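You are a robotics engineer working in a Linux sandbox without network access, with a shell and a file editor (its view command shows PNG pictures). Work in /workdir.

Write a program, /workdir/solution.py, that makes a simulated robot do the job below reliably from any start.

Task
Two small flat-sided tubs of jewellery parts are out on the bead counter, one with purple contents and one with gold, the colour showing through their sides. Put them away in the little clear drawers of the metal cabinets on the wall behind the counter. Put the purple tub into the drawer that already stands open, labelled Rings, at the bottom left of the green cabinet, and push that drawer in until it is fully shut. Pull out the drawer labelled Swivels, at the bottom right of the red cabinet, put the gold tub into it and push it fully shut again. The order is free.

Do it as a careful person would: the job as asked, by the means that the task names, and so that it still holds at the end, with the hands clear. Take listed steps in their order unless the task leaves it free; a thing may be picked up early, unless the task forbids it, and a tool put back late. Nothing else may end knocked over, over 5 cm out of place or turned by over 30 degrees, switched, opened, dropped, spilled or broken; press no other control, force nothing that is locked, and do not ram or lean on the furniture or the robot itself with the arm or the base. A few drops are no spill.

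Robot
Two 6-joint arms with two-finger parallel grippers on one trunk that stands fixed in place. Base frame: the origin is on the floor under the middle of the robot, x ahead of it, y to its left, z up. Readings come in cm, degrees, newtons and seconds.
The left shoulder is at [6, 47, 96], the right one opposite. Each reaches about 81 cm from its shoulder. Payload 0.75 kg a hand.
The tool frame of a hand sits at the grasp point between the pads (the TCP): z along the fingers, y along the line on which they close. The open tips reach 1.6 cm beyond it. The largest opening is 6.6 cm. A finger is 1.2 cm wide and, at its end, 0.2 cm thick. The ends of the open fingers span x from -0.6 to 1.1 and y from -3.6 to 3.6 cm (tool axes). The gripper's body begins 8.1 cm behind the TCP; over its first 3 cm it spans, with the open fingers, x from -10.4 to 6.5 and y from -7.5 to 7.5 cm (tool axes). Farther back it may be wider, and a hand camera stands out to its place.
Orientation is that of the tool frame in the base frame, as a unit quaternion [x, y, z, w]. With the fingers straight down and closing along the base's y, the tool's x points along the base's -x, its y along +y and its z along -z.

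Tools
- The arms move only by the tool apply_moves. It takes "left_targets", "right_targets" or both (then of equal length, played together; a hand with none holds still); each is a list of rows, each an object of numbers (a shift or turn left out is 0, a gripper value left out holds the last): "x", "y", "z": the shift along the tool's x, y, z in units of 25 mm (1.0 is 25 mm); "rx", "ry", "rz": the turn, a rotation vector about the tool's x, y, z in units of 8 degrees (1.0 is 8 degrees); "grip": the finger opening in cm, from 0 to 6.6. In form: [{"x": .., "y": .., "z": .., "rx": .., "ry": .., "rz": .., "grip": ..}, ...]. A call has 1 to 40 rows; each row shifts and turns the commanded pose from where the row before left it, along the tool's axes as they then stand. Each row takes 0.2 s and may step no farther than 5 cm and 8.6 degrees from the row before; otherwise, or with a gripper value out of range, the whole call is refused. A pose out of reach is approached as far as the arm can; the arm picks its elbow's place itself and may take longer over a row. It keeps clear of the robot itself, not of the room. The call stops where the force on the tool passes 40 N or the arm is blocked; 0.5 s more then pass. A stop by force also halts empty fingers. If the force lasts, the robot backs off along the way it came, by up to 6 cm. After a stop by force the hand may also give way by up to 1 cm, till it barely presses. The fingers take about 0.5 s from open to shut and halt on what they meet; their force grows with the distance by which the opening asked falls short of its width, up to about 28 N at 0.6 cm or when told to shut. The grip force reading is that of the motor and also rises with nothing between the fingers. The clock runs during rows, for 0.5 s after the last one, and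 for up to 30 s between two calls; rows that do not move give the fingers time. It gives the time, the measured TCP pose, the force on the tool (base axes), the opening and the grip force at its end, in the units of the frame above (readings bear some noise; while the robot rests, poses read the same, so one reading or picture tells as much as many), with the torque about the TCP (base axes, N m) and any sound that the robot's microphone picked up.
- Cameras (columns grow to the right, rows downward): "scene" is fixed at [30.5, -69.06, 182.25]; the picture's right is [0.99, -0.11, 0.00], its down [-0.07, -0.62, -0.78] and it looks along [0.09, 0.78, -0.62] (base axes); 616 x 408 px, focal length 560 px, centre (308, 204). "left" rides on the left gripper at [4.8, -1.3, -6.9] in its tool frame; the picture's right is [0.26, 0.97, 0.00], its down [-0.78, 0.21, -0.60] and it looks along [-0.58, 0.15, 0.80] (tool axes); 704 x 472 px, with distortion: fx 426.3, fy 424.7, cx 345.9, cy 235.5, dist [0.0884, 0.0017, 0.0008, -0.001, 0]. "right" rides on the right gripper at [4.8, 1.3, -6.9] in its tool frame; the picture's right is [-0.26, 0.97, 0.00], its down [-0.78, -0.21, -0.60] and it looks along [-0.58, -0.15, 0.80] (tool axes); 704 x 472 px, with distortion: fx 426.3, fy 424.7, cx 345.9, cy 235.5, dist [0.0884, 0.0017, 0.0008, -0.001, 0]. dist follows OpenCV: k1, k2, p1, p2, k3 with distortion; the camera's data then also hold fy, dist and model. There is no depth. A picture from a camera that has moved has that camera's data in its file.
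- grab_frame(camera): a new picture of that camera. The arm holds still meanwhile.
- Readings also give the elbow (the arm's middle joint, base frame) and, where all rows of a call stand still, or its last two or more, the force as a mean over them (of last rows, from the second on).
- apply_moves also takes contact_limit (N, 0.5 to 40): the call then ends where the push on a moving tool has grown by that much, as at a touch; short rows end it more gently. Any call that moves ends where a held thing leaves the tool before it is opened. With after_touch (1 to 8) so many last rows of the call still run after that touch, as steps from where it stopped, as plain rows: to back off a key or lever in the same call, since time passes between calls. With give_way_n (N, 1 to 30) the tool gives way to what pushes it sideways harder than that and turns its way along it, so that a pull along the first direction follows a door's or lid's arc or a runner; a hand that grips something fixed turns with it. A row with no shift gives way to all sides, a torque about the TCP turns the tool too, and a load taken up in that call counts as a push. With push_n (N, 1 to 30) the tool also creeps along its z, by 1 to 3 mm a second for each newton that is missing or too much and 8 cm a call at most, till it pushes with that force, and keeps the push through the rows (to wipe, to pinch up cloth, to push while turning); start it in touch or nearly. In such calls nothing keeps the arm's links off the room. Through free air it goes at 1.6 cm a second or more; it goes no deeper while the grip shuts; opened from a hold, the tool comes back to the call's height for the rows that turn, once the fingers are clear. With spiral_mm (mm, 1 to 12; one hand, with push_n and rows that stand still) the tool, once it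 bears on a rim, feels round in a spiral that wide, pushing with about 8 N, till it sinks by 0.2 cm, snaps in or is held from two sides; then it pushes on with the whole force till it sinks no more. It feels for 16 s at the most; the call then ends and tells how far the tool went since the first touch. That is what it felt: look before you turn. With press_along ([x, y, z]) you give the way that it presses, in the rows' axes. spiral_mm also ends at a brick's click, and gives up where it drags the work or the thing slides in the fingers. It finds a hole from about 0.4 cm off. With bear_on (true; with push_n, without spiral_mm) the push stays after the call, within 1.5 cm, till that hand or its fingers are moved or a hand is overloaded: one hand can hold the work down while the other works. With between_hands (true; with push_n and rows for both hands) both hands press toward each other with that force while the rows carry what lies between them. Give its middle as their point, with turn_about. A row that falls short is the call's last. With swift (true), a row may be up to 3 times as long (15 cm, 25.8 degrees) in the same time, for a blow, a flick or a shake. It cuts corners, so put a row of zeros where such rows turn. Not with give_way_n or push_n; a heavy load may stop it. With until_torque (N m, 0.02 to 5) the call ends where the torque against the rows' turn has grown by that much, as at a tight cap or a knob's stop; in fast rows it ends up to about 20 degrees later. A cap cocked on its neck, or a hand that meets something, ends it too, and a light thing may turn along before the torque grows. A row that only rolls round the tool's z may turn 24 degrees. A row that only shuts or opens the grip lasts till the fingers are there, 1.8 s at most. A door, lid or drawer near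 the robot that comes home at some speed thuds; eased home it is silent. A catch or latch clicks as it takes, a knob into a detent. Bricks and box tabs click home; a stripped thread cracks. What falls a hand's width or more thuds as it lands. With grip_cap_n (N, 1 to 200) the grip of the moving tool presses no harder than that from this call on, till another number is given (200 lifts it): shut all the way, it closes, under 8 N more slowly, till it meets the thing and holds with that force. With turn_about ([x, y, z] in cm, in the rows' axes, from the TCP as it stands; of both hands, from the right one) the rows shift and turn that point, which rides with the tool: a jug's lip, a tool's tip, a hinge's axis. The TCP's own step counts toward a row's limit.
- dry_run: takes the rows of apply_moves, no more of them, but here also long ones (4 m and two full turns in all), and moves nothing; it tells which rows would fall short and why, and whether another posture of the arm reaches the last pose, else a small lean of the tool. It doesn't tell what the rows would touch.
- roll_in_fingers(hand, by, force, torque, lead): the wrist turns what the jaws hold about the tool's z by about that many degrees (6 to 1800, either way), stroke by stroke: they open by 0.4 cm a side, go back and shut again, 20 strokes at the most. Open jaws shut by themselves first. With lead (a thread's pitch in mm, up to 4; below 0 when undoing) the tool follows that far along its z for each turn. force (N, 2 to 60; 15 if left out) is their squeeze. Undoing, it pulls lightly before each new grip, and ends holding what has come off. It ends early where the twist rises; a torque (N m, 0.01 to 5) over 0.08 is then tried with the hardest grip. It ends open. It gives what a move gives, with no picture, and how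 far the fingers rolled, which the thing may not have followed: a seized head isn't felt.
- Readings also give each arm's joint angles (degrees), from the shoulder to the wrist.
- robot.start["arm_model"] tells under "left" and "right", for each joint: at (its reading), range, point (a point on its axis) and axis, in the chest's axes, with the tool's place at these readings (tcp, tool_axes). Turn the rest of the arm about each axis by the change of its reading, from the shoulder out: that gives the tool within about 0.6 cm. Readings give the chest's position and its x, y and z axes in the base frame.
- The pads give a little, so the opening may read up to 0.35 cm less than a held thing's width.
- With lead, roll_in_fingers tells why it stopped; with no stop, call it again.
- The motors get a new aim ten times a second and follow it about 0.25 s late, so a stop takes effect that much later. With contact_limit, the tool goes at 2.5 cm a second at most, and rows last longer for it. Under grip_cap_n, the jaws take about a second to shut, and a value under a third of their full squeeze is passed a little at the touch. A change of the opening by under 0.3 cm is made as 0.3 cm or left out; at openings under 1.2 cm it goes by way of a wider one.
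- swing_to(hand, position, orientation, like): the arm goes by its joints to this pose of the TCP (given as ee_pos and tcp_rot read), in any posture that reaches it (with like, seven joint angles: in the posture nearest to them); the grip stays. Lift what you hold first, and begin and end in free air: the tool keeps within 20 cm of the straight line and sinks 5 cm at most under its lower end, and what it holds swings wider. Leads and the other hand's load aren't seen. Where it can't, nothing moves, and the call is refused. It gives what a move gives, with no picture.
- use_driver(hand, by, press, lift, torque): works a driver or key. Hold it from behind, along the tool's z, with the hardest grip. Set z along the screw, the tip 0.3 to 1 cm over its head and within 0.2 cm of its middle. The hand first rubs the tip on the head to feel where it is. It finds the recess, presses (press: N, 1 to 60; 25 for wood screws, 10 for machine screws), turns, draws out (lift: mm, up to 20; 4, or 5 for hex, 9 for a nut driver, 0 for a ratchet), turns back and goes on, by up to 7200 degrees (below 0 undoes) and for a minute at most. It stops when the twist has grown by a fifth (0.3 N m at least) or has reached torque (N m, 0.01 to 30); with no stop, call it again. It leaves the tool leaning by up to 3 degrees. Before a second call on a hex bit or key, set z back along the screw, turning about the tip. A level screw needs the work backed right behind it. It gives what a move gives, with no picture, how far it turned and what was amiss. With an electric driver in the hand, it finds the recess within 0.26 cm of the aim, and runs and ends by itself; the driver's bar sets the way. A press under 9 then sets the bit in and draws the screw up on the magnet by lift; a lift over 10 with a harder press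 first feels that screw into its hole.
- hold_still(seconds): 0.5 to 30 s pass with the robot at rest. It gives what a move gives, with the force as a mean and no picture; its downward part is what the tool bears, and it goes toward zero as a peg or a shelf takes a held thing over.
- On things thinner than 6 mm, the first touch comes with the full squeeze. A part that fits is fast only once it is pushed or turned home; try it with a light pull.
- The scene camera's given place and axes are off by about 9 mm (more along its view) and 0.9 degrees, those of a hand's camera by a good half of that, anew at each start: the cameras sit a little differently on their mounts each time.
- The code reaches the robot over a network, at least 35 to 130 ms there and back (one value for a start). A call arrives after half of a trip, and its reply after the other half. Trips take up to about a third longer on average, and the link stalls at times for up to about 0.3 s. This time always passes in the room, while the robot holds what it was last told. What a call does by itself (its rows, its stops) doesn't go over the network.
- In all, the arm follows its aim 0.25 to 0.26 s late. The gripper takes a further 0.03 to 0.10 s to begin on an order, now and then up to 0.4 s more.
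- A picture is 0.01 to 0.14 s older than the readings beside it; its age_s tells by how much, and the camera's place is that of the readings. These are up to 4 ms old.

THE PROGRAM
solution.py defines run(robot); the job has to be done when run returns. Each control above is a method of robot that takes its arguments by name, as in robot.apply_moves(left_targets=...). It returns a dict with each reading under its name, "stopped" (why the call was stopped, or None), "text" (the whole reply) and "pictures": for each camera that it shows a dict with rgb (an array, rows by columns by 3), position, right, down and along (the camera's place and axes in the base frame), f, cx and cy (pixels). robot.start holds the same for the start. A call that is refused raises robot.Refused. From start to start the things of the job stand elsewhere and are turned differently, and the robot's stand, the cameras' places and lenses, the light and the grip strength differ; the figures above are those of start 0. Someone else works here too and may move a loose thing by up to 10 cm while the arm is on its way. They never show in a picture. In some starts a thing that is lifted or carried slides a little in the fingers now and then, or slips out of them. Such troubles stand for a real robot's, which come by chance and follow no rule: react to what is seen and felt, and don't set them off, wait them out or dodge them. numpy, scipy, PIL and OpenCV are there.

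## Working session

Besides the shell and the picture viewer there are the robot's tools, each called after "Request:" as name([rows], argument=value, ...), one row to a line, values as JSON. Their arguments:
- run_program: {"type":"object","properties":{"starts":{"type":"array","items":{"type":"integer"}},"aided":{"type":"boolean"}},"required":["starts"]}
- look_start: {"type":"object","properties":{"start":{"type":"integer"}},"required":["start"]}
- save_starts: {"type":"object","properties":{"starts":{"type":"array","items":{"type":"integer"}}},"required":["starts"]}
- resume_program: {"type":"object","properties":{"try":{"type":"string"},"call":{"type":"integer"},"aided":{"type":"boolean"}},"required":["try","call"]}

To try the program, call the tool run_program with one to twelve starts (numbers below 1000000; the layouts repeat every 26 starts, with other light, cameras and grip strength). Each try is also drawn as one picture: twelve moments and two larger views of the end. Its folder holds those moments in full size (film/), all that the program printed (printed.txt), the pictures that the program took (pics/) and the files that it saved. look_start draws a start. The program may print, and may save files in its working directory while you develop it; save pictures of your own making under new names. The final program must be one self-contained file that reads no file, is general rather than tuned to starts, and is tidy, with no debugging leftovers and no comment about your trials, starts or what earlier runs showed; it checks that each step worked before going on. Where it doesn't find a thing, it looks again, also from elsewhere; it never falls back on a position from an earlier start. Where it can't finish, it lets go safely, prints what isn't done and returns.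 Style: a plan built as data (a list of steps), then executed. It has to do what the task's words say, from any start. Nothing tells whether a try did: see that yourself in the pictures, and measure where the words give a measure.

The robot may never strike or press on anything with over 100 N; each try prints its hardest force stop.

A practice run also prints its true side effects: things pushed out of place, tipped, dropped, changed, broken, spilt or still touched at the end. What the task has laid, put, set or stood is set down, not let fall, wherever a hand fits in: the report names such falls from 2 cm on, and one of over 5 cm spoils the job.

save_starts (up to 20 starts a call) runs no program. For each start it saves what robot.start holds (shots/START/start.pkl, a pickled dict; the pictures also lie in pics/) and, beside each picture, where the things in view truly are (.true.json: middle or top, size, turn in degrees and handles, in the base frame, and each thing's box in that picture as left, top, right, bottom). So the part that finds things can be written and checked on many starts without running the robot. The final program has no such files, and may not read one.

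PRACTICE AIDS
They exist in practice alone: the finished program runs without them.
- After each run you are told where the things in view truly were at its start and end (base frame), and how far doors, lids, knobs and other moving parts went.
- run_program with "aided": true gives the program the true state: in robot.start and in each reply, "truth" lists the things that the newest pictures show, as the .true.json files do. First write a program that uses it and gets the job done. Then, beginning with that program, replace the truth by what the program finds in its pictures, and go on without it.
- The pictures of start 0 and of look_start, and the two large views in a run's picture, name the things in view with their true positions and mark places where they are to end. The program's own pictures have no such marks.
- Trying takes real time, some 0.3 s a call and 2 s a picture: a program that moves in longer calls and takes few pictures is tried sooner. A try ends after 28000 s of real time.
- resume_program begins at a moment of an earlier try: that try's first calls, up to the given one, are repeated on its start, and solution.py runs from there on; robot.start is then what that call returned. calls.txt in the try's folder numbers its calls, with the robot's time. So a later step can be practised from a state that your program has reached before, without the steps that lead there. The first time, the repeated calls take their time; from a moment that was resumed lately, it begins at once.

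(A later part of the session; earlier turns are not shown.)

```bash
cd /workdir; cat src/b_vis.py
```

```text
# ---------------------------------------------------------------- edge models

# An edge sample: a colour cue falls off across it toward "out" (TINT may also rise). It shows when
# just one of its two faces is turned to the eye. Samples that "slide" move with the drawer that is
# being measured.
BLUE, RED, REDNESS, GREENNESS, TINT = range(5)
EDGE = np.dtype([("point", float, 3), ("along", float, 3), ("out", float, 3),
                 ("faces", float, (2, 3)), ("cue", int), ("slides", float)])


def edge(middle, half, out, cue, step, faces=None):
    """Samples along the line from middle - half to middle + half."""
    count = max(1, int(2 * np.linalg.norm(half) / step))
    samples = np.zeros(count, EDGE)
    samples["point"] = middle + np.outer((np.arange(count) + 0.5) / count * 1.7 - 0.85, half)
    samples["along"], samples["out"], samples["cue"] = unit(half), unit(out), cue
    samples["faces"] = (X, -X) if faces is None else faces
    return samples


def rectangle(middle, a, b, cue, step, sign=1):
    sides = ((a, b), (b, a), (-a, b), (-b, a))
    return np.concatenate([edge(middle + out, half, sign * out, cue, step) for out, half in sides])


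def outline(middle, half, cue, step):
    """The twelve edges of an upright box."""
    parts = []
    for k, si, sj in itertools.product(range(3), (-1, 1), (-1, 1)):
        along, a, b = np.roll(np.diag(half), -k, axis=0) * np.array([[1], [si], [sj]])
        parts.append(edge(middle + a + b, along, unit(a) + unit(b), cue, step, (a, b)))
    return np.concatenate(parts)


def drawer_face(y, rise, step):
    label = rectangle(np.array([FRONT_X, y, LABEL_Z + rise]),
                      LABEL_HALF[0] * Y, LABEL_HALF[1] * Z, RED, 0.5)
    handle = outline(np.array([HANDLE_X, y, HANDLE_Z + rise]), HANDLE_HALF, BLUE, step)
    return np.concatenate([label, handle])


def drawer_gap(y, rise, cue):
    return rectangle(np.array([FRONT_X, y, FRONT_Z + rise]),
                     FRONT_HALF[0] * Y, FRONT_HALF[1] * Z, cue, 0.7, sign=-1)


def fixed_edges():
    """The two cabinets, without the two drawers of the job."""
    parts = []
    for y, way, cue in ((DRAWER_Y["Rings"], -1, GREENNESS), (DRAWER_Y["Swivels"], 1, REDNESS)):
        half = 2.5 * COLUMN_PITCH + FRAME_SIDE
        foot = np.array([FRAME_X, y + 2.5 * way * COLUMN_PITCH, FRAME_Z])
        parts.append(edge(foot, half * Y, -Z, cue, 0.5))
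        for side in (-Y, Y):
            parts.append(edge(foot + half * side + 20 * Z, 20 * Z, side, cue, 0.7, (-X, side)))
        for column, row in list(itertools.product(range(6), range(6)))[1:]:
            place = y + column * way * COLUMN_PITCH, row * ROW_PITCH
            parts += [drawer_face(*place, 0.4), drawer_gap(*place, cue)]
    return np.concatenate(parts)


FIXED_EDGES = fixed_edges()
LID_EDGES = rectangle(np.zeros(3), TUB_LENGTH / 2 * X, TUB_WIDTH / 2 * Y, BLUE, 0.25)
HELD_EDGES = np.concatenate([LID_EDGES] + [
    edge(FILLING_MIDDLE + (end - Z) * FILLING_HALF, Y * FILLING_HALF, end - Z,
         TINT, 0.25, (end, -Z))
    for end in (X, -X)])


def filling_top(up):
    """The middle and the two half sides of the filling's face that is up."""
    a, b = (half for half in np.diag(FILLING_HALF) if not half @ up)
    return FILLING_MIDDLE + up * FILLING_HALF, a, b


def tipped_edges(up):
    """The sides of what shows of a tipped tub from above: its filling and the rim of its lid."""
    middle, a, b = filling_top(up)
    sides = [edge(middle + out, half, out, TINT, 0.15)
             for out, half in ((a, b), (b, a), (-a, b), (-b, a)) if out[2] <= 0]
    if not up[2]:
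        rim, half = up * TUB_SIZE / 2, np.cross(up, Z) * TUB_SIZE / 2
        sides += [edge(rim, half, Z, BLUE, 0.2), edge(rim - LID_THICKNESS * Z, half, -Z, BLUE, 0.3)]
    return sides


def drawer_edges(name, out):
    """One of the two drawers of the job, drawn out this far."""
    y = DRAWER_Y[name]
    parts = [drawer_face(y, 0, 0.25)]
    if out < 1:
        parts.append(drawer_gap(y, 0, REDNESS if name == "Swivels" else GREENNESS))
    else:
        half = (out / 2 - 0.3, OUTER_HALF, (RIM_Z - FLOOR_Z) / 2 + 0.1)
        body = outline(np.array([FRONT_X + out / 2, y, RIM_Z - half[2]]), half, BLUE, 0.5)
        parts.append(body[body["along"][:, 0] != 0])
        front = np.array([FRONT_X + 0.08, y, FRONT_Z])
        parts.append(outline(front, (0.08, *FRONT_HALF), BLUE, 0.5))
    samples = np.concatenate(parts)
    samples["point"] -= out * X
    return samples


def drawer_box(name, out, margin=0.0):
    middle = np.array([FRONT_X - out / 2, DRAWER_Y[name], FRONT_Z])
    half = np.array([out / 2, *FRONT_HALF]) + margin
    return middle - half, middle + half


def behind(eye, points, low, high):
    """Which points a box hides from the eye."""
    ray = points - eye + 1e-9
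    near, far = np.sort([(low - eye) / ray, (high - eye) / ray], axis=0)
    enter, leave = near.max(axis=1), far.min(axis=1)
    return (enter < leave) & (enter < 1) & (leave > 0)


def cabinet_edges(eye, outs, measured=None):
    """What the eye sees of both cabinets while the drawers of the job are out this far."""
    parts = {name: drawer_edges(name, out) for name, out in outs.items()}
    if measured:
        parts[measured]["slides"] = 1
    parts["fixed"] = FIXED_EDGES
    for (name, out), other in itertools.product(outs.items(), parts):
        if out > 1 and other != name:
            parts[other] = parts[other][~behind(eye, parts[other]["point"], *drawer_box(name, out))]
    return np.concatenate(list(parts.values()))


def finger_edges(opening):
    """The silhouettes of both fingers near their tips, as their own camera sees them."""
    _, x0, x1, _, thickness = FINGER[0]
    parts = []
    for side in (-1, 1):
        mirror = np.array([1, side, 1])
        for start, run, out, step in (((x1, thickness), (0.58, 1.18, -2.8), (1, 1, 1), 0.22),
                                      ((x0, 0), (-1.48, 0.4, -4.2), (-1, -1, 0), 0.32),
                                      ((x0 + 0.1, 0), (x1 - x0 - 0.2, 0, 0), (0, -1, 1), 0.09)):
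            half = np.array(run) / 2
            middle = np.array([start[0], start[1] + opening / 2, TIP_Z]) + half
            parts.append(edge(middle * mirror, half * mirror, -mirror * out, RED, step))
    return np.concatenate(parts)


# ---------------------------------------------------------------- pictures

Fit = namedtuple("Fit", "change covariance count share")
CELL = 0.25
GRID = np.mgrid[-1:1:15j, -1:1:15j].reshape(2, -1).T


def counter_places(z):
    """A grid of points at this height over the counter; x grows with the column, y with the row."""
    xs, ys = np.meshgrid(np.arange(COUNTER_X - 5, FRAME_X + 2, CELL), np.arange(-30, 44, CELL))
    return np.stack([xs, ys, np.full_like(xs, z)], axis=-1)


def camera_pose(picture):
    axes = np.array([picture["right"], picture["down"], picture["along"]], float).T
    return pose(picture["position"], Rotation.from_matrix(axes).as_matrix())


class View:
    """One picture, and the fitting of edge models to it."""

    def __init__(self, picture):
        self.picture = picture
        self.rgb = cv2.GaussianBlur(np.asarray(picture["rgb"], np.float32), (0, 0), 0.8)
        self.size = np.array(self.rgb.shape[1::-1])
        self.free = np.ones(self.rgb.shape[:2], np.uint8)
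        red, green, blue = cv2.split(self.rgb)
        ruddy = 2 * (red - 2 * green + blue) / (red + green + blue + 40)
        self.cues = [np.log(blue + 15), 1.5 * np.log(red + 15), np.maximum(ruddy, 0),
                     np.maximum(-ruddy, 0), 2 * np.log(blue + 15) - 1.5 * np.log(green + 15)]
        self.camera = camera_pose(picture)
        self.maps = {}

    def pixels(self, points, camera):
        """Where points appear; camera may be a stack of poses."""
        local = (points - camera[..., None, :3, 3]) @ camera[..., :3, :3]
        depth = np.maximum(local[..., 2], 1e-3)
        x, y = np.clip(local[..., 0] / depth, -3, 3), np.clip(local[..., 1] / depth, -3, 3)
        lens, r2 = self.picture, x * x + y * y
        k1, k2, p1, p2, _ = lens.get("dist", np.zeros(5))
        gain = 1 + r2 * (k1 + r2 * k2)
        u = x * gain + 2 * p1 * x * y + p2 * (r2 + 2 * x * x)
        v = y * gain + 2 * p2 * x * y + p1 * (r2 + 2 * y * y)
        fx, fy = lens["f"], lens.get("fy", lens["f"])
        return np.stack([lens["cx"] + fx * u, lens["cy"] + fy * v], axis=-1)

    def hide(self, corners, camera):
        """Leave out the part of the picture that a convex body covers."""
        pairs = np.array(list(itertools.combinations(corners, 2)))
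        points = np.linspace(pairs[:, 0], pairs[:, 1], 12).reshape(-1, 3)
        hull = cv2.convexHull(self.pixels(points, camera).astype(np.int32))
        cv2.fillPoly(self.free, [hull], 0)
        cv2.polylines(self.free, [hull], True, 0, 9)
        self.maps.clear()

    def sees(self, pixels):
        u, v = np.moveaxis(np.clip(pixels, 0, self.size - 1).astype(int), -1, 0)
        return ((pixels > 3) & (pixels < self.size - 4)).all(axis=-1) & (self.free[v, u] > 0)

    @staticmethod
    def sample(image, pixels):
        return cv2.remap(image, pixels.astype(np.float32), None, cv2.INTER_LINEAR,
                         borderMode=cv2.BORDER_REPLICATE)

    def project(self, edges, camera_of, change):
        points = edges["point"]
        if change.shape[-1] > 6:
            points = points - (change[..., 6, None] * edges["slides"])[..., None] * X
        return self.pixels(points, camera_of(change))

    def normals(self, edges, camera):
        at = self.pixels(edges["point"], camera)
        along, out = (self.pixels(edges["point"] + 0.01 * edges[key], camera) - at
                      for key in ("along", "out"))
        normal = along[:, ::-1] * (-1, 1) / (np.linalg.norm(along, axis=1, keepdims=True) + 1e-12)
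        return normal * np.where((normal * out).sum(axis=1, keepdims=True) < 0, -1, 1)

    def edge_map(self, kind, blur, contrast):
        """Half-size picture of how well each place passes for an edge of this cue and sector."""
        if (kind, blur, contrast) in self.maps:
            return self.maps[kind, blur, contrast]
        small, angle = cv2.pyrDown(self.cues[kind // 20]), kind % 20 * np.pi / 10
        du, dv = (cv2.Sobel(small, cv2.CV_32F, *order, scale=-0.125) for order in ((1, 0), (0, 1)))
        cos, sin = float(np.cos(angle)), float(np.sin(angle))
        fall = np.abs(du * cos + dv * sin) if kind // 20 == TINT else du * cos + dv * sin
        slope = np.maximum(fall - 1.5 * np.abs(dv * cos - du * sin), 0)
        free = self.free[::2, ::2]
        strength = cv2.dilate(free * slope / (slope + contrast), np.ones((3, 3)))
        near, far = (cv2.GaussianBlur(strength, (0, 0), sigma) for sigma in (blur, 2 * blur + 3))
        self.maps[kind, blur, contrast] = np.pad(((near - 0.7 * far) * free)[1:-1, 1:-1], 1)
        return self.maps[kind, blur, contrast]

    def search(self, edges, camera_of, prior, contrast, tries, keep=4):
        """The most promising changes, from random draws that narrow round the best ones."""
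        random = np.random.default_rng(0)
        root = np.linalg.cholesky(prior).T
        draws = 1.3 * random.standard_normal((tries, len(prior)))
        draws[0] = 0
        edges = edges[self.sees(self.project(edges, camera_of, draws[:40] @ root)).any(axis=0)]
        edges = random.permutation(edges)[:350]
        normal = self.normals(edges, camera_of(np.zeros(len(prior))))
        sector = np.round(np.arctan2(normal[:, 1], normal[:, 0]) / np.pi * 10).astype(int) % 20
        kinds, kind = np.unique(20 * edges["cue"] + sector, return_inverse=True)
        if len(edges) < 10:
            return [draws[0]]

        def scores(draws, maps):
            at = np.clip(self.project(edges, camera_of, draws @ root), 0, self.size - 1) // 2
            at = at.astype(int)
            return maps[kind, at[..., 1], at[..., 0]].sum(axis=1)

        for blur, steps in ((3.0, (0.4, 0.25, 0.15)), (1.2, (0.15, 0.1, 0.05))):
            maps = np.array([self.edge_map(k, blur, contrast) for k in kinds])
            draws = draws[np.argsort(-scores(draws, maps))[:24]]
            for step in steps:
                brood = draws[:, None] + step * random.standard_normal((len(draws), 40, len(prior)))
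                brood[:, 0] = draws
                score = scores(brood.reshape(-1, len(prior)), maps).reshape(len(draws), -1)
                draws = brood[np.arange(len(draws)), score.argmax(axis=1)]
        return draws[np.argsort(-score.max(axis=1))[:keep]] @ root

    def match(self, edges, pixels, normal, reach, contrast):
        """The nearest fitting edge across each sample, and a weight for it."""
        steps = np.arange(-reach - 1, reach + 1.01, 0.5)
        line = pixels[:, None] + steps[:, None] * normal[:, None]
        profile = np.choose(edges["cue"][:, None], [self.sample(cue, line) for cue in self.cues])
        fall, steps = profile[:, :-2] - profile[:, 2:], steps[2:-2]
        fall = np.where(edges["cue"][:, None] == TINT, np.abs(fall), fall)
        before, here, after = fall[:, :-2], fall[:, 1:-1], fall[:, 2:]
        peak = np.where((here >= before) & (here > after), np.maximum(here, 0), 0)
        best = (peak / (peak + contrast) * np.exp(-0.5 * (steps / reach) ** 2)).argmax(axis=1)
        chosen = np.arange(len(best)), best
        before, here, after, peak = before[chosen], here[chosen], after[chosen], peak[chosen]
        fine = np.clip(0.25 * (before - after) / (before - 2 * here + after - 1e-9), -0.5, 0.5)
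        found = pixels + (steps[best] + fine)[:, None] * normal
        return found, np.clip(1.25 * peak / contrast - 0.25, 0, 1) * self.sees(found)

    def refine(self, edges, camera_of, prior, change, contrast, reaches=(8, 5, 3, 2)):
        """Robust least squares on the distances between the samples and the picture's edges."""
        stiffness = np.linalg.inv(prior)
        probes = np.vstack([np.zeros(len(change)), 1e-3 * np.eye(len(change))])
        for reach in reaches:
            pixels = self.project(edges, camera_of, change)
            shown = self.sees(pixels)
            if shown.sum() < 10:
                return Fit(change, prior, 0, 0.0)
            normal = self.normals(edges[shown], camera_of(change))
            found, weight = self.match(edges[shown], pixels[shown], normal, reach, contrast)
            for _ in range(4):
                probed = self.project(edges[shown], camera_of, change + probes)
                gaps = ((probed - found) * normal).sum(axis=-1)
                gap, slope = gaps[0], 1e3 * (gaps[1:] - gaps[0])
                trust = weight / (1 + (2 * gap / reach) ** 2) ** 2 / reach ** 2
                hessian = (slope * trust) @ slope.T + stiffness
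                gradient = slope @ (trust * gap) + stiffness @ change
                change = change - np.linalg.solve(hessian, gradient)
        good = (np.abs(gap) < 1.3) & (weight > 0.2)
        return Fit(change, np.linalg.inv(hessian), int(good.sum()), good.mean())

    def fit(self, edges, camera_of, prior, contrast=0.06, tries=1500):
        """The change that lays a model on the picture; camera_of gives poses in its frame."""
        eye = camera_of(np.zeros(len(prior)))[:3, 3]
        facing = np.einsum("nij,nj->ni", edges["faces"], eye - edges["point"]) > 0
        edges = edges[facing[:, 0] != facing[:, 1]]
        starts = self.search(edges, camera_of, prior, contrast, tries)
        fits = [self.refine(edges, camera_of, prior, start, contrast) for start in starts]
        return max(fits, key=lambda fit: fit.count * fit.share)

    def fit_lid(self, guess, prior, camera, edges=LID_EDGES, contrast=0.1):
        """A tub's pose near a guess, with the quality of the fit."""
        fit = self.fit(edges, lambda change: np.linalg.inv(nudged(guess, change)) @ camera,
                       prior, contrast, tries=800)
        return nudged(guess, fit.change), fit

    def support(self, side, camera):
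        """The share of a side's samples that lie on one straight, sharp edge."""
        pixels = self.pixels(side["point"], camera)
        shown = self.sees(pixels)
        if shown.mean() < 0.4:
            return 0.3
        normal = self.normals(side, camera)
        found, weight = self.match(side, pixels, normal, 3, 0.15)
        gap = ((found - pixels) * normal).sum(axis=1)[shown]
        return (weight[shown] * (np.abs(gap - np.median(gap)) < 0.8)).mean()

    def fit_tipped(self, guess, prior):
        """A tipped tub's pose near a guess, and how well the picture bears it out, from 0 to 1."""
        sides, pivot = tipped_edges(upmost(guess)), pose(top_of(guess))

        def tub_at(change):
            return nudged(pivot, change) @ np.linalg.inv(pivot) @ guess

        def camera_of(change):
            return np.linalg.inv(tub_at(change)) @ self.camera

        fit = self.fit(np.concatenate(sides), camera_of, prior, contrast=0.1, tries=400)
        tub = tub_at(fit.change)
        support = [self.support(side, np.linalg.inv(tub) @ self.camera) + 0.02 for side in sides]
        return level(tub), np.exp(np.log(support).mean()) if self.colour(tub) else 0.0

    def room_camera(self, outs, aim):
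        """The camera's pose in the room frame, wherever along the wall it is, or None.

        The drawer columns all look alike, so it is the open drawer that tells which is which.
        aim is how far the camera's given axes may be off.
        """
        def fit(edges, camera, prior, tries):
            found = self.fit(edges, lambda change: nudged(camera, change), prior, tries=tries)
            return found, nudged(camera, found.change)

        def cabinets(camera, along):
            prior = spread(1.5, along, 0.7, aim, aim, aim)
            found, camera = fit(cabinet_edges(camera[:3, 3], outs), camera, prior, 1500)
            return found.count * found.share, camera

        def columns(camera):
            for k in range(-3, 4):
                score, other = cabinets(shifted(camera, k * COLUMN_PITCH * Y), 1)
                prior = spread(0.2, 0.2, 0.2, 0.05, 0.05, 0.05)
                found, _ = fit(drawer_edges("Rings", outs["Rings"]), other, prior, 50)
                if found.share > 0.48 and found.count > 50 and score > 150:
                    yield score * found.share, other

        def best(results):
            return max(results, key=lambda result: result[0], default=(0, None))[1]

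        rough = best(cabinets(shifted(self.camera, y * Y), 6) for y in range(-48, 49, 16))
        camera = best(columns(rough))
        return None if camera is None else best(cabinets(guess, 1) for guess in (
            shifted(camera, rise * Z) for rise in (-1, 0, 1)))

    def drawer_out(self, drawer):
        """How far a drawer is out, by its label and handle alone; None if they are not seen."""
        found = []
        for guess in np.linspace(0, TRAVEL, 13):
            edges = drawer_face(DRAWER_Y[drawer], 0, 0.25)
            edges["point"] -= guess * X
            edges["slides"] = 1
            fit = self.fit(edges, lambda change: nudged(self.camera, change),
                           spread(0.05, 0.1, 0.1, 0.1, 0.1, 0.1, 0.35), tries=100)
            if fit.count >= 24 and fit.share > 0.7:
                found.append((fit.count * fit.share, guess + fit.change[6]))
        return max(found)[1] if found else None

    def tub_near(self, guess):
        """The pose of a tub that rests on the counter close to a guess, or None."""
        prior = spread(0.8, 0.8, 0.4, 1, 1, 5)
        if rest_of(guess) == "upright":
            tub, fit = self.fit_lid(guess, prior, self.camera)
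            fits = fit.count >= 45 and fit.share > 0.75
        else:
            tub, score = self.fit_tipped(guess, prior)
            fits = score > 0.45
        return level(tub) if fits and distance(tub, guess) < 2.5 else None

    def is_pale(self, tub):
        """Whether the lid's area is nearly colourless, as a frosted lid is."""
        inside = np.concatenate([scale * LID_EDGES["point"] for scale in (0.3, 0.6, 0.85)])
        pixels = self.pixels(placed(tub, inside), self.camera)
        if self.sees(pixels).sum() < 30:
            return False
        colours = self.sample(self.rgb, pixels[None, self.sees(pixels)])[0]
        low, high = colours.min(axis=1), colours.max(axis=1)
        return ((high < 1.6 * low) & (low > 0.55 * np.median(low))).mean() > 0.85

    def filling(self, points):
        """The colour of the filling that shows at these points, or None if it is no filling."""
        pixels = self.pixels(points, self.camera)
        if self.sees(pixels).mean() < 0.4:
            return None
        red, green, blue = np.log(self.sample(self.rgb, pixels[None, self.sees(pixels)])[0].T + 15)
        if np.median(blue - green) > 0.15 and np.median(red - green) > 0.02:
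            return "purple"
        speckled = np.std(red - green) + np.std(blue - green) > 0.15
        return "gold" if speckled and -1.1 < np.median(blue - green) < 0 else None

    def colour(self, tub):
        """What shows through a tub's sides: "purple", "gold", or None if that cannot be told."""
        if rest_of(tub) != "upright":
            middle, a, b = filling_top(upmost(tub))
            return self.filling(placed(tub, middle + 0.8 * GRID @ (a, b)))
        camera = np.linalg.inv(tub) @ self.camera
        top = self.pixels(LID_EDGES["point"], camera)
        foot = self.pixels(LID_EDGES["point"] - 0.15 * LID_EDGES["out"] - TUB_HEIGHT * Z, camera)
        band = ((foot - top) * self.normals(LID_EDGES, camera)).sum(axis=1)
        pixels = 0.4 * top + 0.6 * foot
        pixels = pixels[(band > max(4, 0.6 * band.max())) & self.sees(pixels)]
        if len(pixels) < 8:
            return None
        red, green, blue = self.sample(self.rgb, pixels[None])[0].T
        violet = np.median((red - 3 * green + 2 * blue) / (red + green + blue + 15))
        return "purple" if violet > -0.02 else "gold" if violet < -0.09 else None

    def bare(self, places, tubs):
        """Which places on the counter show bare wood, or are covered by no more than a tub."""
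        pixels = self.pixels(places, self.camera)
        red, green, blue = cv2.split(self.sample(self.rgb, pixels) + 5)
        wood = (green > 0.58 * red) & (green < 0.95 * red) & (blue > 0.22 * red) & (blue < green)
        covered = np.zeros(self.free.shape, np.uint8)
        for tub in tubs:
            corners = self.pixels(placed(tub, 1.15 * TUB_CORNERS), self.camera)
            cv2.fillPoly(covered, [cv2.convexHull(corners.astype(np.int32))], 1)
        return (wood & (red > 45) | (self.sample(covered, pixels) > 0)) & self.sees(pixels)

    def tubs(self):
        """The poses of the tubs on the counter. Tipped ones can be made out only from close by."""
        upright = self.upright_tubs()
        close = self.camera[2, 3] < COUNTER_Z + 50
        return upright + (self.tipped_tubs(upright) if close else [])

    def tipped_tubs(self, upright):
        """The poses of tipped tubs, sought where the tint is busy and no upright tub stands."""
        places = counter_places(COUNTER_Z + 4.5)
        pixels = self.pixels(places, self.camera)
        dy, dx = np.gradient(self.sample(self.cues[TINT], pixels))
        slope = self.sees(pixels) * np.hypot(dx, dy)
        busy = cv2.GaussianBlur(np.float32(slope / (slope + 0.15)), (0, 0), 1.3 / CELL)
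        found = []
        for _ in range(10):
            at = np.unravel_index(busy.argmax(), busy.shape)
            if busy[at] < 0.38 or len(upright + found) == 2:
                break
            near = np.linalg.norm(places - places[at], axis=-1)
            busy[near < 5] = 0
            filled = [place for place in places[at] + np.array([0 * X, X, Y, -X, -Y])
                      if self.filling(place + 0.7 * GRID @ (X, Y))]
            if filled and all(apart(tub, pose(places[at])) > 4 for tub in upright + found):
                squareness = (slope * np.exp(4j * np.arctan2(dy, dx)))[near < 4].sum()
                found += self.tipped_at(np.mean(filled, axis=0), np.angle(squareness, deg=True) / 4)
        return found

    def tipped_at(self, place, grain):
        """A list of the tipped tub, if any, that is seen toward this place, along this grain."""
        eye, prior, results = self.camera[:3, 3], spread(0.7, 0.7, 0.3, 1, 1, 8), []
        for rest, quarters in itertools.product(list(RESTS)[1:], range(4)):
            guess = resting(rest, 0, 0, grain + 90 * quarters)
            top = eye + (place - eye) * (top_of(guess)[2] - eye[2]) / (place[2] - eye[2])
            results.append(self.fit_tipped(shifted(guess, top - top_of(guess)), prior))
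        # A small face may also fit within a larger one, so the flatter rests are favoured.
        tub, score = max(results, key=lambda result: result[1] - 0.04 * top_of(result[0])[2])
        return [tub] if score > 0.55 else []

    def upright_tubs(self):
        """The poses of the tubs that stand on the counter."""
        places = counter_places(COUNTER_Z + TUB_HEIGHT)
        pixels = self.pixels(places, self.camera)
        shown = self.sees(pixels).astype(np.float32)
        red, _, blue = cv2.split(self.sample(self.rgb, pixels))
        radius = CELL * np.hypot(*np.mgrid[-20:21, -20:21])
        disc, ring = np.float32(radius < 2.2), np.float32((radius > 3.9) & (radius < 5))

        def mean(image, area):
            return cv2.filter2D(image * shown, -1, area) / (cv2.filter2D(shown, -1, area) + 1e-3)

        pale = np.log(blue + 15) - np.maximum(np.log((red + 15) / (blue + 15)), 0)
        stands_out = mean(pale, disc) - mean(pale, ring)
        stands_out *= (mean(blue, disc) > 0.7 * mean(red, disc)) & (places[..., 0] > COUNTER_X)
        stands_out *= cv2.filter2D(shown, -1, disc) > 0.6 * disc.sum()
        found = []
        for _ in range(6):
            at = np.unravel_index(stands_out.argmax(), stands_out.shape)
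            if stands_out[at] < 0.25:
                break
            stands_out[np.linalg.norm(places - places[at], axis=-1) < 4] = 0
            guesses = [pose(places[at], turn("z", heading)) for heading in (0, 60, 120)]
            prior = spread(0.5, 0.5, 0.6, 1, 1, 15)
            tub, fit = max((self.fit_lid(guess, prior, self.camera) for guess in guesses),
                           key=lambda result: result[1].count)
            new = all(distance(tub, other) > 4 for other in found)
            if new and fit.share > 0.75 and fit.count > 0.5 * len(LID_EDGES) and self.is_pale(tub):
                found.append(level(tub))
        return found
```

```bash
cd /workdir; cat src/a_geo.py; cat src/z_dev.py; cat mk.sh; cat dev/sub.py; ls runs/032_start15234/pics | tr '\n' ' ' | cut -c1-3000; cat runs/032_start15234/printed.txt
```

```text
"""Put the purple tub into the Rings drawer and the gold tub into the Swivels drawer.

Lengths are in cm, angles in degrees, and poses are 4 x 4 matrices. The room frame has the axes of
the base frame, shifted so that the Rings drawer lies at y = 0. The arm's readings are too rough
for drawers this small, so each hand is steered by its camera, which is first located against its
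own fingers and then against the cabinets.

The fingers are too thick to go down into a drawer beside a tub. A tub is therefore held at one
end, lowered with its other end down until that end is on the drawer's floor, and then let go.
"""
import itertools
from collections import namedtuple

import cv2
import numpy as np
from scipy.spatial.transform import Rotation

X, Y, Z = np.eye(3)
CUBE = np.array(list(itertools.product((-1, 1), repeat=3)))

# The furniture, in the room frame.
COUNTER_Z, COUNTER_X = 86.0, 23.0
DRAWER_Y = {"Rings": 0.0, "Swivels": 14.0}
COLUMN_PITCH, ROW_PITCH, TRAVEL = 8.2, 6.6, 11.5
HANDLE_X, HANDLE_Z, HANDLE_HALF = 64.2, 100.2, (0.25, 1.47, 0.53)
FRONT_X, FRONT_Z, FRONT_HALF = 65.82, 101.55, (3.61, 3.05)
LABEL_Z, LABEL_HALF = 102.53, (3.11, 0.92)
FRAME_X, FRAME_Z, FRAME_SIDE = 65.97, 97.82, 4.29
FLOOR_Z, RIM_Z, INNER_HALF, OUTER_HALF = 98.8, 104.3, 3.3, 3.5

# A tub's frame lies in the middle of its lid, with x along its length and z up.
TUB_LENGTH, TUB_WIDTH, TUB_HEIGHT = 6.3, 4.7, 2.65

# The gripper, in the tool frame. A finger's sections are (z, least x, most x, inner y, outer y).
WIDE, TIP_Z = 6.6, 1.58
FINGER = np.array([(TIP_Z, -0.03, 0.94, 0.0, 0.23), (-3.3, -1.8, 1.95, 0.46, 2.3),
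                   (-4.7, -2.6, 3.1, 0.6, 2.9), (-5.5, -2.7, 3.1, 0.7, 3.0)])


class Trouble(Exception):
    """A step did not work out."""


# ---------------------------------------------------------------- geometry

def unit(vector):
    return np.asarray(vector, float) / np.linalg.norm(vector)


def turn(axis, degrees):
    i, j = {"x": (1, 2), "y": (2, 0), "z": (0, 1)}[axis]
    cos, sin = np.cos(np.radians(degrees)), np.sin(np.radians(degrees))
    matrix = np.eye(3)
    matrix[i, i], matrix[i, j], matrix[j, i], matrix[j, j] = cos, -sin, sin, cos
    return matrix


def pose(position, rotation=np.eye(3)):
    matrix = np.eye(4)
    matrix[:3, :3], matrix[:3, 3] = rotation, position
    return matrix


def pointing(heading, tilt, lean=0.0, at=(0, 0, 0)):
    """A tool pose whose fingers tilt from straight down toward the heading, camera on top."""
    rotation = turn("z", heading) @ turn("x", lean) @ turn("y", -tilt) @ turn("x", 180)
    return pose(at, rotation)


def shifted(frame, shift):
    return pose(frame[:3, 3] + shift, frame[:3, :3])


def nudged(frame, change):
    """The frame shifted and turned about its own origin; change may be a stack of 6-vectors."""
    change = np.asarray(change, float)
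    out = np.broadcast_to(frame, change.shape[:-1] + (4, 4)).copy()
    out[..., :3, 3] += change[..., :3]
    spin = Rotation.from_rotvec(np.radians(change[..., 3:6])).as_matrix()
    out[..., :3, :3] = spin @ frame[:3, :3]
    return out


def offset(start, end):
    """The change that nudges start into end."""
    spin = Rotation.from_matrix(end[:3, :3] @ start[:3, :3].T).as_rotvec()
    return np.r_[end[:3, 3] - start[:3, 3], np.degrees(spin)]


def distance(one, other):
    return np.linalg.norm(one[:3, 3] - other[:3, 3])


def slant(frame):
    """How far a frame's z leans from the vertical."""
    return np.degrees(np.arccos(np.clip(frame[2, 2], -1, 1)))


def upmost(frame):
    """The axis of a frame, with its sign, that points most nearly up."""
    axis = np.abs(frame[2, :3]).argmax()
    return np.sign(frame[2, axis]) * np.eye(3)[axis]


def level(frame):
    """The frame turned so that this axis points straight up."""
    lean = np.cross(frame[:3, :3] @ upmost(frame), Z) + 1e-12
    return nudged(frame, np.r_[0, 0, 0, unit(lean) * np.degrees(np.arcsin(np.linalg.norm(lean)))])


def with_point_at(frame, point, place):
    """The frame shifted so that this point of it lies at that place."""
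    return pose(place - frame[:3, :3] @ point, frame[:3, :3])


def placed(frame, points):
    return points @ frame[:3, :3].T + frame[:3, 3]


def spread(*sigmas):
    return np.diag(np.square(sigmas))


def finger_corners(opening, side, sections):
    return np.array([(x, side * (opening / 2 + y), z) for z, x0, x1, y0, y1 in sections
                     for x in (x0, x1) for y in (y0, y1)])


TUB_SIZE, TUB_MIDDLE = np.array([TUB_LENGTH, TUB_WIDTH, TUB_HEIGHT]), -TUB_HEIGHT / 2 * Z
TUB_CORNERS = TUB_MIDDLE + TUB_SIZE / 2 * CUBE
FILLING_HALF, FILLING_MIDDLE, LID_THICKNESS = np.array([2.95, 2.15, 1.07]), -1.55 * Z, 0.4
RESTS = {"upright": np.eye(3), "on end": turn("y", 90), "on its side": turn("x", 90),
         "upside down": turn("x", 180)}


def rest_of(tub):
    """How a tub rests: one of RESTS."""
    x, y, z = upmost(tub)
    return "on end" if x else "on its side" if y else "upright" if z > 0 else "upside down"


def top_of(tub):
    """The middle of a tub's upmost face."""
    return placed(tub, TUB_MIDDLE + upmost(tub) * TUB_SIZE / 2)


def apart(tub, other):
    """How far apart the middles of two tubs are along the counter."""
    return np.linalg.norm((placed(tub, TUB_MIDDLE) - placed(other, TUB_MIDDLE))[:2])


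def resting(rest, x, y, heading):
    """The pose of a tub that rests on the counter in this way."""
    rotation = turn("z", heading) @ RESTS[rest]
    height = np.abs(rotation[2]) @ TUB_SIZE
    return with_point_at(pose(np.zeros(3), rotation), TUB_MIDDLE, (x, y, COUNTER_Z + height / 2))



# ======== development harness
import pickle, time, functools, traceback
np.set_printoptions(precision=2, suppress=True, linewidth=200)
LOG, OUT, DEPTH, ROBOT = [], open("dev.txt", "w"), [0], [None]
def heading_of(frame): return np.degrees(np.arctan2(frame[1, 0], frame[0, 0]))
def say(*a): print(" " * DEPTH[0], *a, file=OUT, flush=True)
def brief(T): return f"{T[:3,3]} h{heading_of(T):.0f} s{slant(T):.0f}"
def wrap(cls, name, after=None, enter=False):
    f = getattr(cls, name)
    @functools.wraps(f)
    def g(self, *a, **k):
        if enter: say(">", name, *[x.side if isinstance(x, Arm) else x for x in a if isinstance(x, (str, Arm))]); DEPTH[0] += 1
        before = self.tool() if isinstance(self, Arm) else None
        try: r = f(self, *a, **k)
        except Trouble as e:
            if enter: say("! ", e)
            raise
        finally:
            if enter: DEPTH[0] -= 1
        if after: after(self, r, before, *a, **k)
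        return r
    setattr(cls, name, g); return g
def a_view(s, v, b):
    v.index = len(LOG); LOG.append(dict(pic=v.picture, tool=s.tool(), mount=s.mount, op=s.opening(), held=s.held, side=s.side, outs=None, tub=None))
def a_locate(s, r, b, v, outs, drawer=None, unsure=0):
    LOG[v.index].update(tool=s.tool(), outs=dict(outs, **({drawer: r} if drawer and r is not None else {})))
    say(f"#{v.index} t{s.reply['t']:.0f} locate {drawer} {r if r is None else round(r,2)} n{FIT[0].count} {FIT[0].share:.2f} corr {offset(b, s.tool())}")
def a_held(s, r, b, v, guess):
    LOG[v.index].update(held=r if r is not None else guess)
    say(f"#{v.index} held n{FIT[0].count} {FIT[0].share:.2f} change {FIT[0].change} op {s.opening()}")
def a_lid(s, r, b, guess, prior, camera, *a, **k):
    if not IN[0] and camera is s.camera:
        if hasattr(s, "index"): LOG[s.index].update(tub=r[0])
        say(f"#{getattr(s,'index','')} lid n{r[1].count} {r[1].share:.2f} change {r[1].change} at {brief(r[0])}")
IN = [0]; FIT = [None]
wrap(View, "fit", lambda s, r, b, *a, **k: FIT.__setitem__(0, r))
_tubs = View.tubs
def tubs(s):
    IN[0] = 1; r = _tubs(s); IN[0] = 0
    if not hasattr(s, "index"): s.index = len(LOG); LOG.append(dict(pic=s.picture, tool=s.camera, mount=np.eye(4), op=None, held=None, side="scene", outs=None, tub=None))
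    say(f"#{s.index} {LOG[s.index]['side']} tubs", *[f"{brief(t)} {rest_of(t)} {s.colour(t)}" for t in r]); return r
View.tubs = tubs
wrap(View, "fit_tipped", lambda s, r, b, *a: IN[0] or say(f"#{getattr(s,'index','')} tipped {r[1]:.2f} at {brief(r[0])} change {offset(a[0], r[0])}"))
wrap(Arm, "view", a_view); wrap(Arm, "locate", a_locate); wrap(Arm, "held_tub", a_held); wrap(View, "fit_lid", a_lid)
wrap(Arm, "settle", lambda s, r, b, goal, **k: say(f"settle miss {offset(s.tool(), goal)}") if np.abs(offset(s.tool(), goal)[:3]).max() > .25 else None)
wrap(Arm, "line", lambda s, r, b, goal, step=0, touching=False: touching and say(f"touch miss {offset(s.tool(), goal)} F {s.reply[s.side+'_wrist_force']} tip {placed(s.tool(), np.array([0,0,TIP_Z]))}" + (f" tub {brief(s.tool() @ s.held)} low {placed(s.tool() @ s.held, TUB_CORNERS)[:,2].min():.2f}" if s.held is not None else "")))
wrap(Arm, "grip", lambda s, r, b, o, **k: o < 6 and say(f"grip {o} -> {s.opening()} {s.reply[s.side+'_grip_force']}N moved {offset(b, s.tool())[:3]}", *[l for l in s.reply['text'].splitlines() if 'sound' in l or 'heard' in l]))
wrap(Job, "choose", lambda s, r, b, *a: say(f"choose {r[0].arm.side} style {r[0].style} h{heading_of(r[0].tool):.0f} cost {r[0].cost:.2f}", "" if r[1] is None else "STAGE " + rest_of(r[1]) + brief(r[1])))
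for n in ("find", "take", "set_down", "recover", "lies_in"): wrap(Job, n, enter=True)
W = {n: wrap(Job, n, enter=True) for n in {f.__name__ for w, f, *a in PLAN}}
PLAN = [(w, W[f.__name__], *a) for w, f, *a in PLAN]
wrap(View, "drawer_out", lambda s, r, b, d: say(f"   scan {r}") if r is None else None)
_run = run
class Spy:
    def __init__(s, r):
        s.r = r; s.start = r.start; s.Refused = r.Refused; s.yr = None; s.last = {}
        for c in ("left", "right"):
            if c not in s.start["pictures"]: s.start["pictures"].update(r.grab_frame(camera=c)["pictures"])
    def grab_frame(s, **k):
        g = s.r.grab_frame(**k)
        for t in g.get("truth", []):
            if t["name"] == "rings drawer": s.yr = t["centre"][1]
        for t in g.get("truth", []):
            if s.yr is not None and t["name"].split()[0] in ("rings", "swivels") and "compart" not in t["name"]:
                o = f"{t['now']}" if "now" in t else f"{np.array(t['centre']) - s.yr * Y} yaw {t['yaw']} tilt {t.get('tilt')}"
                if s.last.get(t["name"]) != o: say("   TRUE", t["name"], o)
                s.last[t["name"]] = o
        return g
    def apply_moves(s, **k):
        r = s.r.apply_moves(**k)
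        if r["stopped"]: say("STOP", r["stopped"][:150], r["left_wrist_force"], r["right_wrist_force"])
        for l in r["text"].splitlines():
            if not l.startswith(("t:", "left", "right", "chest", "stopped", "stops so far")): say("TEXT", l[:200])
        return r
def run(robot):
    try: _run(Spy(robot))
    finally:
        for e in LOG:
            e["pic"] = dict(e["pic"], rgb=cv2.imencode(".png", np.asarray(e["pic"]["rgb"]))[1])
        pickle.dump(LOG, open("log.pkl", "wb"))
#!/bin/bash
cd /workdir; if [ "$1" = final ]; then cat src/[a-w]_*.py > solution.py; else cat src/[a-w]_*.py src/z_dev.py $1 > solution.py; fi; python -m py_compile solution.py
def sub(path, pairs):
    path='/workdir/src/'+path
    s=open(path).read()
    for a,b in pairs:
        assert s.count(a)==1,(path,a,s.count(a))
        s=s.replace(a,b)
    open(path,'w').write(s)
def between(path, first, after, new):
    """replace from the text first up to (not including) the text after"""
    path='/workdir/src/'+path
    s=open(path).read()
    assert s.count(first)==1,(first,s.count(first))
    i=s.index(first); j=len(s) if after is None else s.index(after,i+1)
    open(path,'w').write(s[:i]+new+s[j:])
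000_left.json 000_left.png 000_right.json 000_right.png 000_scene.json 000_scene.png 001_scene.json 001_scene.png 002_scene.json 002_scene.png 005_right.json 005_right.png 009_right.json 009_right.png 012_right.json 012_right.png 020_right.json 020_right.png 022_right.json 022_right.png 025_right.json 025_right.png 027_right.json 027_right.png 036_right.json 036_right.png 039_right.json 039_right.png 051_right.json 051_right.png 057_left.json 057_left.png 061_left.json 061_left.png 067_left.json 067_left.png 080_left.json 080_left.png 081_scene.json 081_scene.png 085_right.json 085_right.png 086_scene.json 086_scene.png 088_right.json 088_right.png 089_scene.json 089_scene.png 092_left.json 092_left.png 093_scene.json 093_scene.png 096_right.json 096_right.png 098_scene.json 098_scene.png 100_right.json 100_right.png 101_scene.json 101_scene.png 104_left.json 104_left.png 105_scene.json 105_scene.png 108_right.json 108_right.png 110_scene.json 110_scene.png 113_left.json 113_left.png 114_scene.json 114_scene.png 117_right.json 117_right.png 118_scene.json 118_scene.png 123_scene.json 123_scene.png 125_right.json 125_right.png 126_scene.json 126_scene.png 128_right.json 128_right.png 129_scene.json 129_scene.png 132_left.json 132_left.png 133_scene.json 133_scene.png 136_right.json 136_right.png 137_scene.json 137_scene.png 139_right.json 139_right.png 140_scene.json 140_scene.png 143_left.json 143_left.png 144_scene.json 144_scene.png 147_right.json 147_right.png 148_scene.json 148_scene.png 151_left.json 151_left.png 152_scene.json 152_scene.png 155_right.json 155_right.png 156_scene.json 156_scene.png 161_scene.json 161_scene.png 163_right.json 163_right.png 164_scene.json 164_scene.png 166_right.json 166_right.png 167_scene.json 167_scene.png 170_left.json 170_left.png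 171_scene.json 171_scene.png 174_right.json 174_right.png 175_scene.json 175_scene.png 177_right.json 177_right.png 178_scene.json 178_scene.png 181_left.json 181_left.png 182_scene.json 182_scene.png 185_right.json 185_right.png 186_scene.json 186_scene.png 189_left.json 189_left.png 190_scene.json 190_scene.png 193_right.json 193_right.png 194_scene.json 194_scene.png 199_scene.json 199_scene.png 201_right.json 201_right.png 202_scene.json 202_scene.png 204_right.json 204_right.png 205_scene.json 205_scene.png 208_left.json 208_left.png 209_scene.json 209_scene.png 212_right.json 212_right.png 213_scene.json 213_scene.png 215_right.json 215_right.png 216_scene.json 216_scene.png 219_left.json 219_left.png 220_scene.json 220_scene.png 223_right.json 223_right.png 224_scene.json 224_scene.png 227_left.json 227_left.png 228_scene.json 228_scene.png 231_right.json 231_right.png 232_scene.json 232_scene.png 237_scene.json 237_scene.png 239_right.json 239_right.png 240_scene.json 240_scene.png 242_right.json 242_right.png 243_scene.json 243_scene.png 246_left.json 246_left.png 247_scene.json 247_scene.png 250_right.json 250_right.png 251_scene.json 251_scene.png 253_right.json 253_r
Trying to put the gold tub into the Swivels drawer: the gold tub cannot be made out on the counter.
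Trying to put the gold tub into the Swivels drawer: the gold tub cannot be made out on the counter.
Trying to put the gold tub into the Swivels drawer: the gold tub cannot be made out on the counter.
Trying to put the gold tub into the Swivels drawer: the gold tub cannot be made out on the counter.
Trying to put the gold tub into the Swivels drawer: the gold tub cannot be made out on the counter.
Trying to put the gold tub into the Swivels drawer: the gold tub cannot be made out on the counter.
Not done: put the gold tub into the Swivels drawer; shut the Swivels drawer.
```

```bash
cd /workdir; ./mk.sh; cat src/c_arm.py | head -130
```

```text
# ---------------------------------------------------------------- arms

# Balls (x, y, z, radius) that cover the open hand, in the tool frame.
HAND_BALLS = np.array([
    (0.45, -3.3, 0.8, 0.9), (0.45, 3.3, 0.8, 0.9), (0.3, -4.1, -1.5, 1.5), (0.3, 4.1, -1.5, 1.5),
    (0.1, -4.8, -4.5, 2.5), (0.1, 4.8, -4.5, 2.5), (0, -5, -10, 3), (0, 5, -10, 3), (0, 0, -11, 4),
    (4.3, 0, -8.5, 2.5), (-7.3, 0, -11.5, 3.5), (-3.5, 0, -12, 3.5), (0, 0, -16, 4.2),
    (0, 0, -20, 4.5)])


def rows_between(start, end):
    """The rows of apply_moves that take the commanded pose from start to end."""
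    change = offset(start, end)
    count = int(max(np.linalg.norm(change[:3]) / 4.8, np.linalg.norm(change[3:]) / 8.4)) + 1
    rows = []
    for k in range(count):
        axes = nudged(start, change * k / count)[:3, :3]
        values = np.r_[change[:3] @ axes / 2.5, change[3:] @ axes / 8] / count
        rows.append(dict(zip(("x", "y", "z", "rx", "ry", "rz"), values.tolist())))
    return rows


class Arm:
    """An arm with its hand and camera. Poses are true ones in the room frame unless said."""

    UPPER, FORE, HAND, CRANK = 30.585, 30.0, 19.98, 11.23

    def __init__(self, robot, side):
        model = robot.start["arm_model"][side]
        self.robot, self.side, self.reply = robot, side, robot.start
        self.shoulder = np.add(model["point"][1], robot.start["chest position"])
        self.sign = np.sign(model["axis"][0][2])
        self.limits = np.delete(np.array(model["range"]), 2, axis=0)
        self.limits[2, 0], self.limits[4, 0] = 26, 12
        # How far the true joints lie from their readings, then the shift into the room frame.
        self.error = np.zeros(9)
        self.doubt = spread(1.5, 1, 1, 4, 2.5, 1.5, 0.7, 1, 0.4)
        self.looked_from = self.read()
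        # Friction: how far each joint's aim has to lead it, going down (row 0) and up (row 1).
        self.lead = np.array([(-0.2, -1.4, -0.7, -0.4, -0.3, -0.3), (0.2, 0.4, 0.5, 0.4, 0.3, 0.3)])
        self.aim, self.way = self.read(), np.full(6, -1)
        self.mount = np.linalg.inv(self.reading()) @ camera_pose(robot.start["pictures"][side])
        self.mount_known = self.located = False
        # The pose of a held tub in the tool frame, and the grasp by which it was taken.
        self.held = self.grasp = None

    def chain(self, joints):
        """The elbow's place and the tool's pose in the base frame."""
        swing = turn("z", self.sign * joints[0])
        elbow = self.shoulder + self.UPPER * (swing @ turn("y", joints[1] + self.CRANK))[:, 2]
        fore = swing @ turn("y", joints[1] + joints[2])
        tool = (fore @ turn("z", self.sign * joints[3]) @ turn("y", joints[4])
                @ turn("z", self.sign * joints[5]))
        return elbow, pose(elbow + self.FORE * fore[:, 2] + self.HAND * tool[:, 2], tool)

    def solve(self, tool):
        """Joint angles for a pose in the base frame; the arm is stretched if that is too far."""
        wrist = tool[:3, 3] - self.HAND * tool[:3, 2] - self.shoulder
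        cosine = (wrist @ wrist - self.UPPER ** 2 - self.FORE ** 2) / (2 * self.UPPER * self.FORE)
        bend = np.arccos(np.clip(cosine, -1, 1))
        lift = (np.arctan2(np.hypot(*wrist[:2]), wrist[2])
                - np.arctan2(self.FORE * np.sin(bend), self.UPPER + self.FORE * np.cos(bend)))
        swing, lift, bend = np.degrees([np.arctan2(wrist[1], wrist[0]), lift, bend])
        rest = (turn("z", swing) @ turn("y", lift + bend)).T @ tool[:3, :3]
        roll, pitch, spin = np.degrees([np.arctan2(rest[1, 2], rest[0, 2]),
                                        np.arccos(np.clip(rest[2, 2], -1, 1)),
                                        np.arctan2(rest[2, 1], -rest[2, 0])])
        return np.array([self.sign * swing, lift - self.CRANK, bend + self.CRANK,
                         self.sign * roll, pitch, self.sign * spin])

    def reading(self):
        rotation = Rotation.from_quat(self.reply[self.side + "_tcp_rot"]).as_matrix()
        return pose(self.reply[self.side + "_ee_pos"], rotation)

    def read(self):
        return self.solve(self.reading())

    def opening(self):
        return self.reply[self.side + "_opening"]

    def grips(self, held):
        """Whether the fingers stand as they do on a tub that has this pose in the tool frame."""
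        return abs(self.opening() - TUB_SIZE[np.abs(held[1, :3]).argmax()]) < 0.5

    def tool(self, joints=None, error=None):
        """Where the tool truly is when the joints read so, by default as they do now."""
        joints = self.read() if joints is None else joints
        error = self.error if error is None else error
        return shifted(self.chain(joints + error[:6])[1], error[6:])

    def joints_for(self, tool):
        return self.solve(shifted(tool, -self.error[6:])) - self.error[:6]

    def slack(self, joints):
        """How many degrees the joint nearest to a limit has left."""
        return np.minimum(joints - self.limits[:, 0], self.limits[:, 1] - joints).min()

    def reaches(self, *tools, slack=3.0):
        joints = np.array([self.joints_for(tool) for tool in tools])
        return self.slack(joints) > slack and np.ptp(joints, axis=0).max() < 90

    def strain(self, tool):
        """From 0 with a well bent elbow to 1 with the arm at full stretch."""
        return np.clip(1 - (self.joints_for(tool)[2] - self.limits[2, 0]) / 25, 0, 1) ** 2

    def above(self, tool, height):
        """The pose this much higher, drawn toward the shoulder if it would be out of reach."""
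        inward = unit((self.shoulder + self.error[6:] - tool[:3, 3]) * (1, 1, 0))
        for back in np.linspace(0, 0.8 * height, 9):
            higher = shifted(tool, height * Z + back * inward)
            if self.joints_for(higher)[2] > self.limits[2, 0] + 2:
                break
        return higher

    def balls(self, joints):
        """Centres and radii of balls that cover the hand, what it holds and the forearm."""
        elbow = self.chain(joints + self.error[:6])[0] + self.error[6:]
        tool = self.tool(joints)
        balls = HAND_BALLS
        if self.held is not None:
            balls = np.vstack([balls, np.r_[placed(self.held, TUB_CORNERS).mean(axis=0), 4.0]])
        fore = np.linspace(tool[:3, 3] - self.HAND * tool[:3, 2], elbow, 6)[1:]
        return np.vstack([placed(tool, balls[:, :3]), fore]), np.r_[balls[:, 3], np.full(5, 4.0)]

    def send(self, rows, **options):
        """Play rows, and tell whether they ran to their end."""
        for first in range(0, len(rows), 40):
            targets = {self.side + "_targets": rows[first:first + 40]}
            self.reply = self.robot.apply_moves(**targets, **options)
```

Request:
run_program(starts=[15234])

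```text
start 15234: the program ran to its end; ended at 803 s after 287 calls; force stops 1, the hardest at 40 N; side effects: none; picture: runs/033_start15234/film.png
truly, at the start (base frame, cm): rings tub middle [36.6, -18.8, 87.4], turned -92.0 degrees; rings compartment top [59.6, -12.8, 98.8], turned -90.0 degrees; rings drawer middle [61.4, -12.8, 100.4], slid to 11.5 (shut 0.0, open 11.5); swivels drawer middle [72.9, 1.2, 100.4], slid to 0.0 (shut 0.0, open 11.5); swivels tub middle [39.1, -10.9, 87.4], turned 178.0 degrees; kettle lid middle [41.1, -43.5, 107.5], turned to -0.0 degrees (shut 0.0, open 82.0); kettle middle [41.0, -46.3, 97.4], turned -90.0 degrees; kettle switch middle [31.3, -48.7, 89.8], turned to 0.0 degrees (shut 0.0, open 14.0); spare jar cap middle [38.0, 61.0, 94.1], turned -90.0 degrees; sequin bowl middle [42.4, 43.0, 88.8], turned 0.0 degrees; spare jar middle [38.0, 61.0, 90.2], turned -90.0 degrees; kettle base middle [41.0, -43.2, 87.1], turned -90.0 degrees; glass gravel jar cap middle [38.0, 73.0, 94.1], turned -90.0 degrees; sequin spoon middle [40.4, 29.0, 86.7], turned 0.0 degrees; glass gravel jar middle [38.0, 73.0, 90.2], turned -90.0 degrees; portion cup middle [40.4, 19.0, 89.3], turned 0.0 degrees
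truly, at the end (base frame, cm): rings drawer middle [72.9, -12.8, 100.4], slid to -0.0 (shut 0.0, open 11.5); swivels drawer middle [61.6, 1.2, 100.4], slid to 11.25 (shut 0.0, open 11.5); swivels tub middle [39.1, -10.9, 87.4], turned 178.0 degrees; swivels compartment top [59.9, 1.2, 98.8], turned -90.0 degrees; kettle lid middle [41.1, -43.5, 107.5], turned to -0.0 degrees (shut 0.0, open 82.0); kettle middle [41.0, -46.3, 97.4], turned -90.0 degrees; kettle switch middle [31.3, -48.7, 89.8], turned to 0.0 degrees (shut 0.0, open 14.0); spare jar cap middle [38.0, 61.0, 94.1], turned -90.0 degrees; kettle base middle [41.0, -43.2, 87.1], turned -90.0 degrees; sequin bowl middle [42.4, 43.0, 88.8], turned 0.0 degrees; spare jar middle [38.0, 61.0, 90.2], turned -90.0 degrees; washers drawer middle [72.9, 42.2, 126.8], slid to 0.0 (shut 0.0, open 11.5); sticks tub middle [70.1, -37.4, 133.3], turned -87.0 degrees; glass gravel jar cap middle [38.0, 73.0, 94.1], turned -90.0 degrees; moons drawer middle [72.9, 42.2, 120.2], slid to 0.0 (shut 0.0, open 11.5); flowers drawer middle [72.9, -37.4, 120.2], slid to -0.0 (shut 0.0, open 11.5)
truly, parts that move: rings drawer slides from 0 (shut) to 115 (open) mm: 115 at the start, -0 to 115 on the way, -0 at the end; swivels drawer slides from 0 (shut) to 115 (open) mm: 0 at the start, 0 to 112.5 on the way, 112.5 at the end; kettle lid turns from 0 (shut) to 82 (open) degrees: -0 at the start, -0 to -0 on the way, -0 at the end; kettle switch turns from 0 (shut) to 14 (open) degrees: 0 at the start, 0 to 0 on the way, 0 at the end; snow drawer slides from 0 (shut) to 115 (open) mm: -0 at the start, -0 to -0 on the way, -0 at the end; wax drawer slides from 0 (shut) to 115 (open) mm: 0 at the start, 0 to 0 on the way, 0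 at the end; crowns drawer slides from 0 (shut) to 115 (open) mm: 0 at the start, 0 to 0 on the way, 0 at the end; suns drawer slides from 0 (shut) to 115 (open) mm: 0 at the start, 0 to 0 on the way, 0 at the end
Trying to put the gold tub into the Swivels drawer: the gold tub cannot be made out on the counter.
Trying to put the gold tub into the Swivels drawer: the gold tub cannot be made out on the counter.
Trying to put the gold tub into the Swivels drawer: the gold tub cannot be made out on the counter.
Trying to put the gold tub into the Swivels drawer: the gold tub cannot be made out on the counter.
Trying to put the gold tub into the Swivels drawer: the gold tub cannot be made out on the counter.
Trying to put the gold tub into the Swivels drawer: the gold tub cannot be made out on the counter.
Not done: put the gold tub into the Swivels drawer; shut the Swivels drawer.
```

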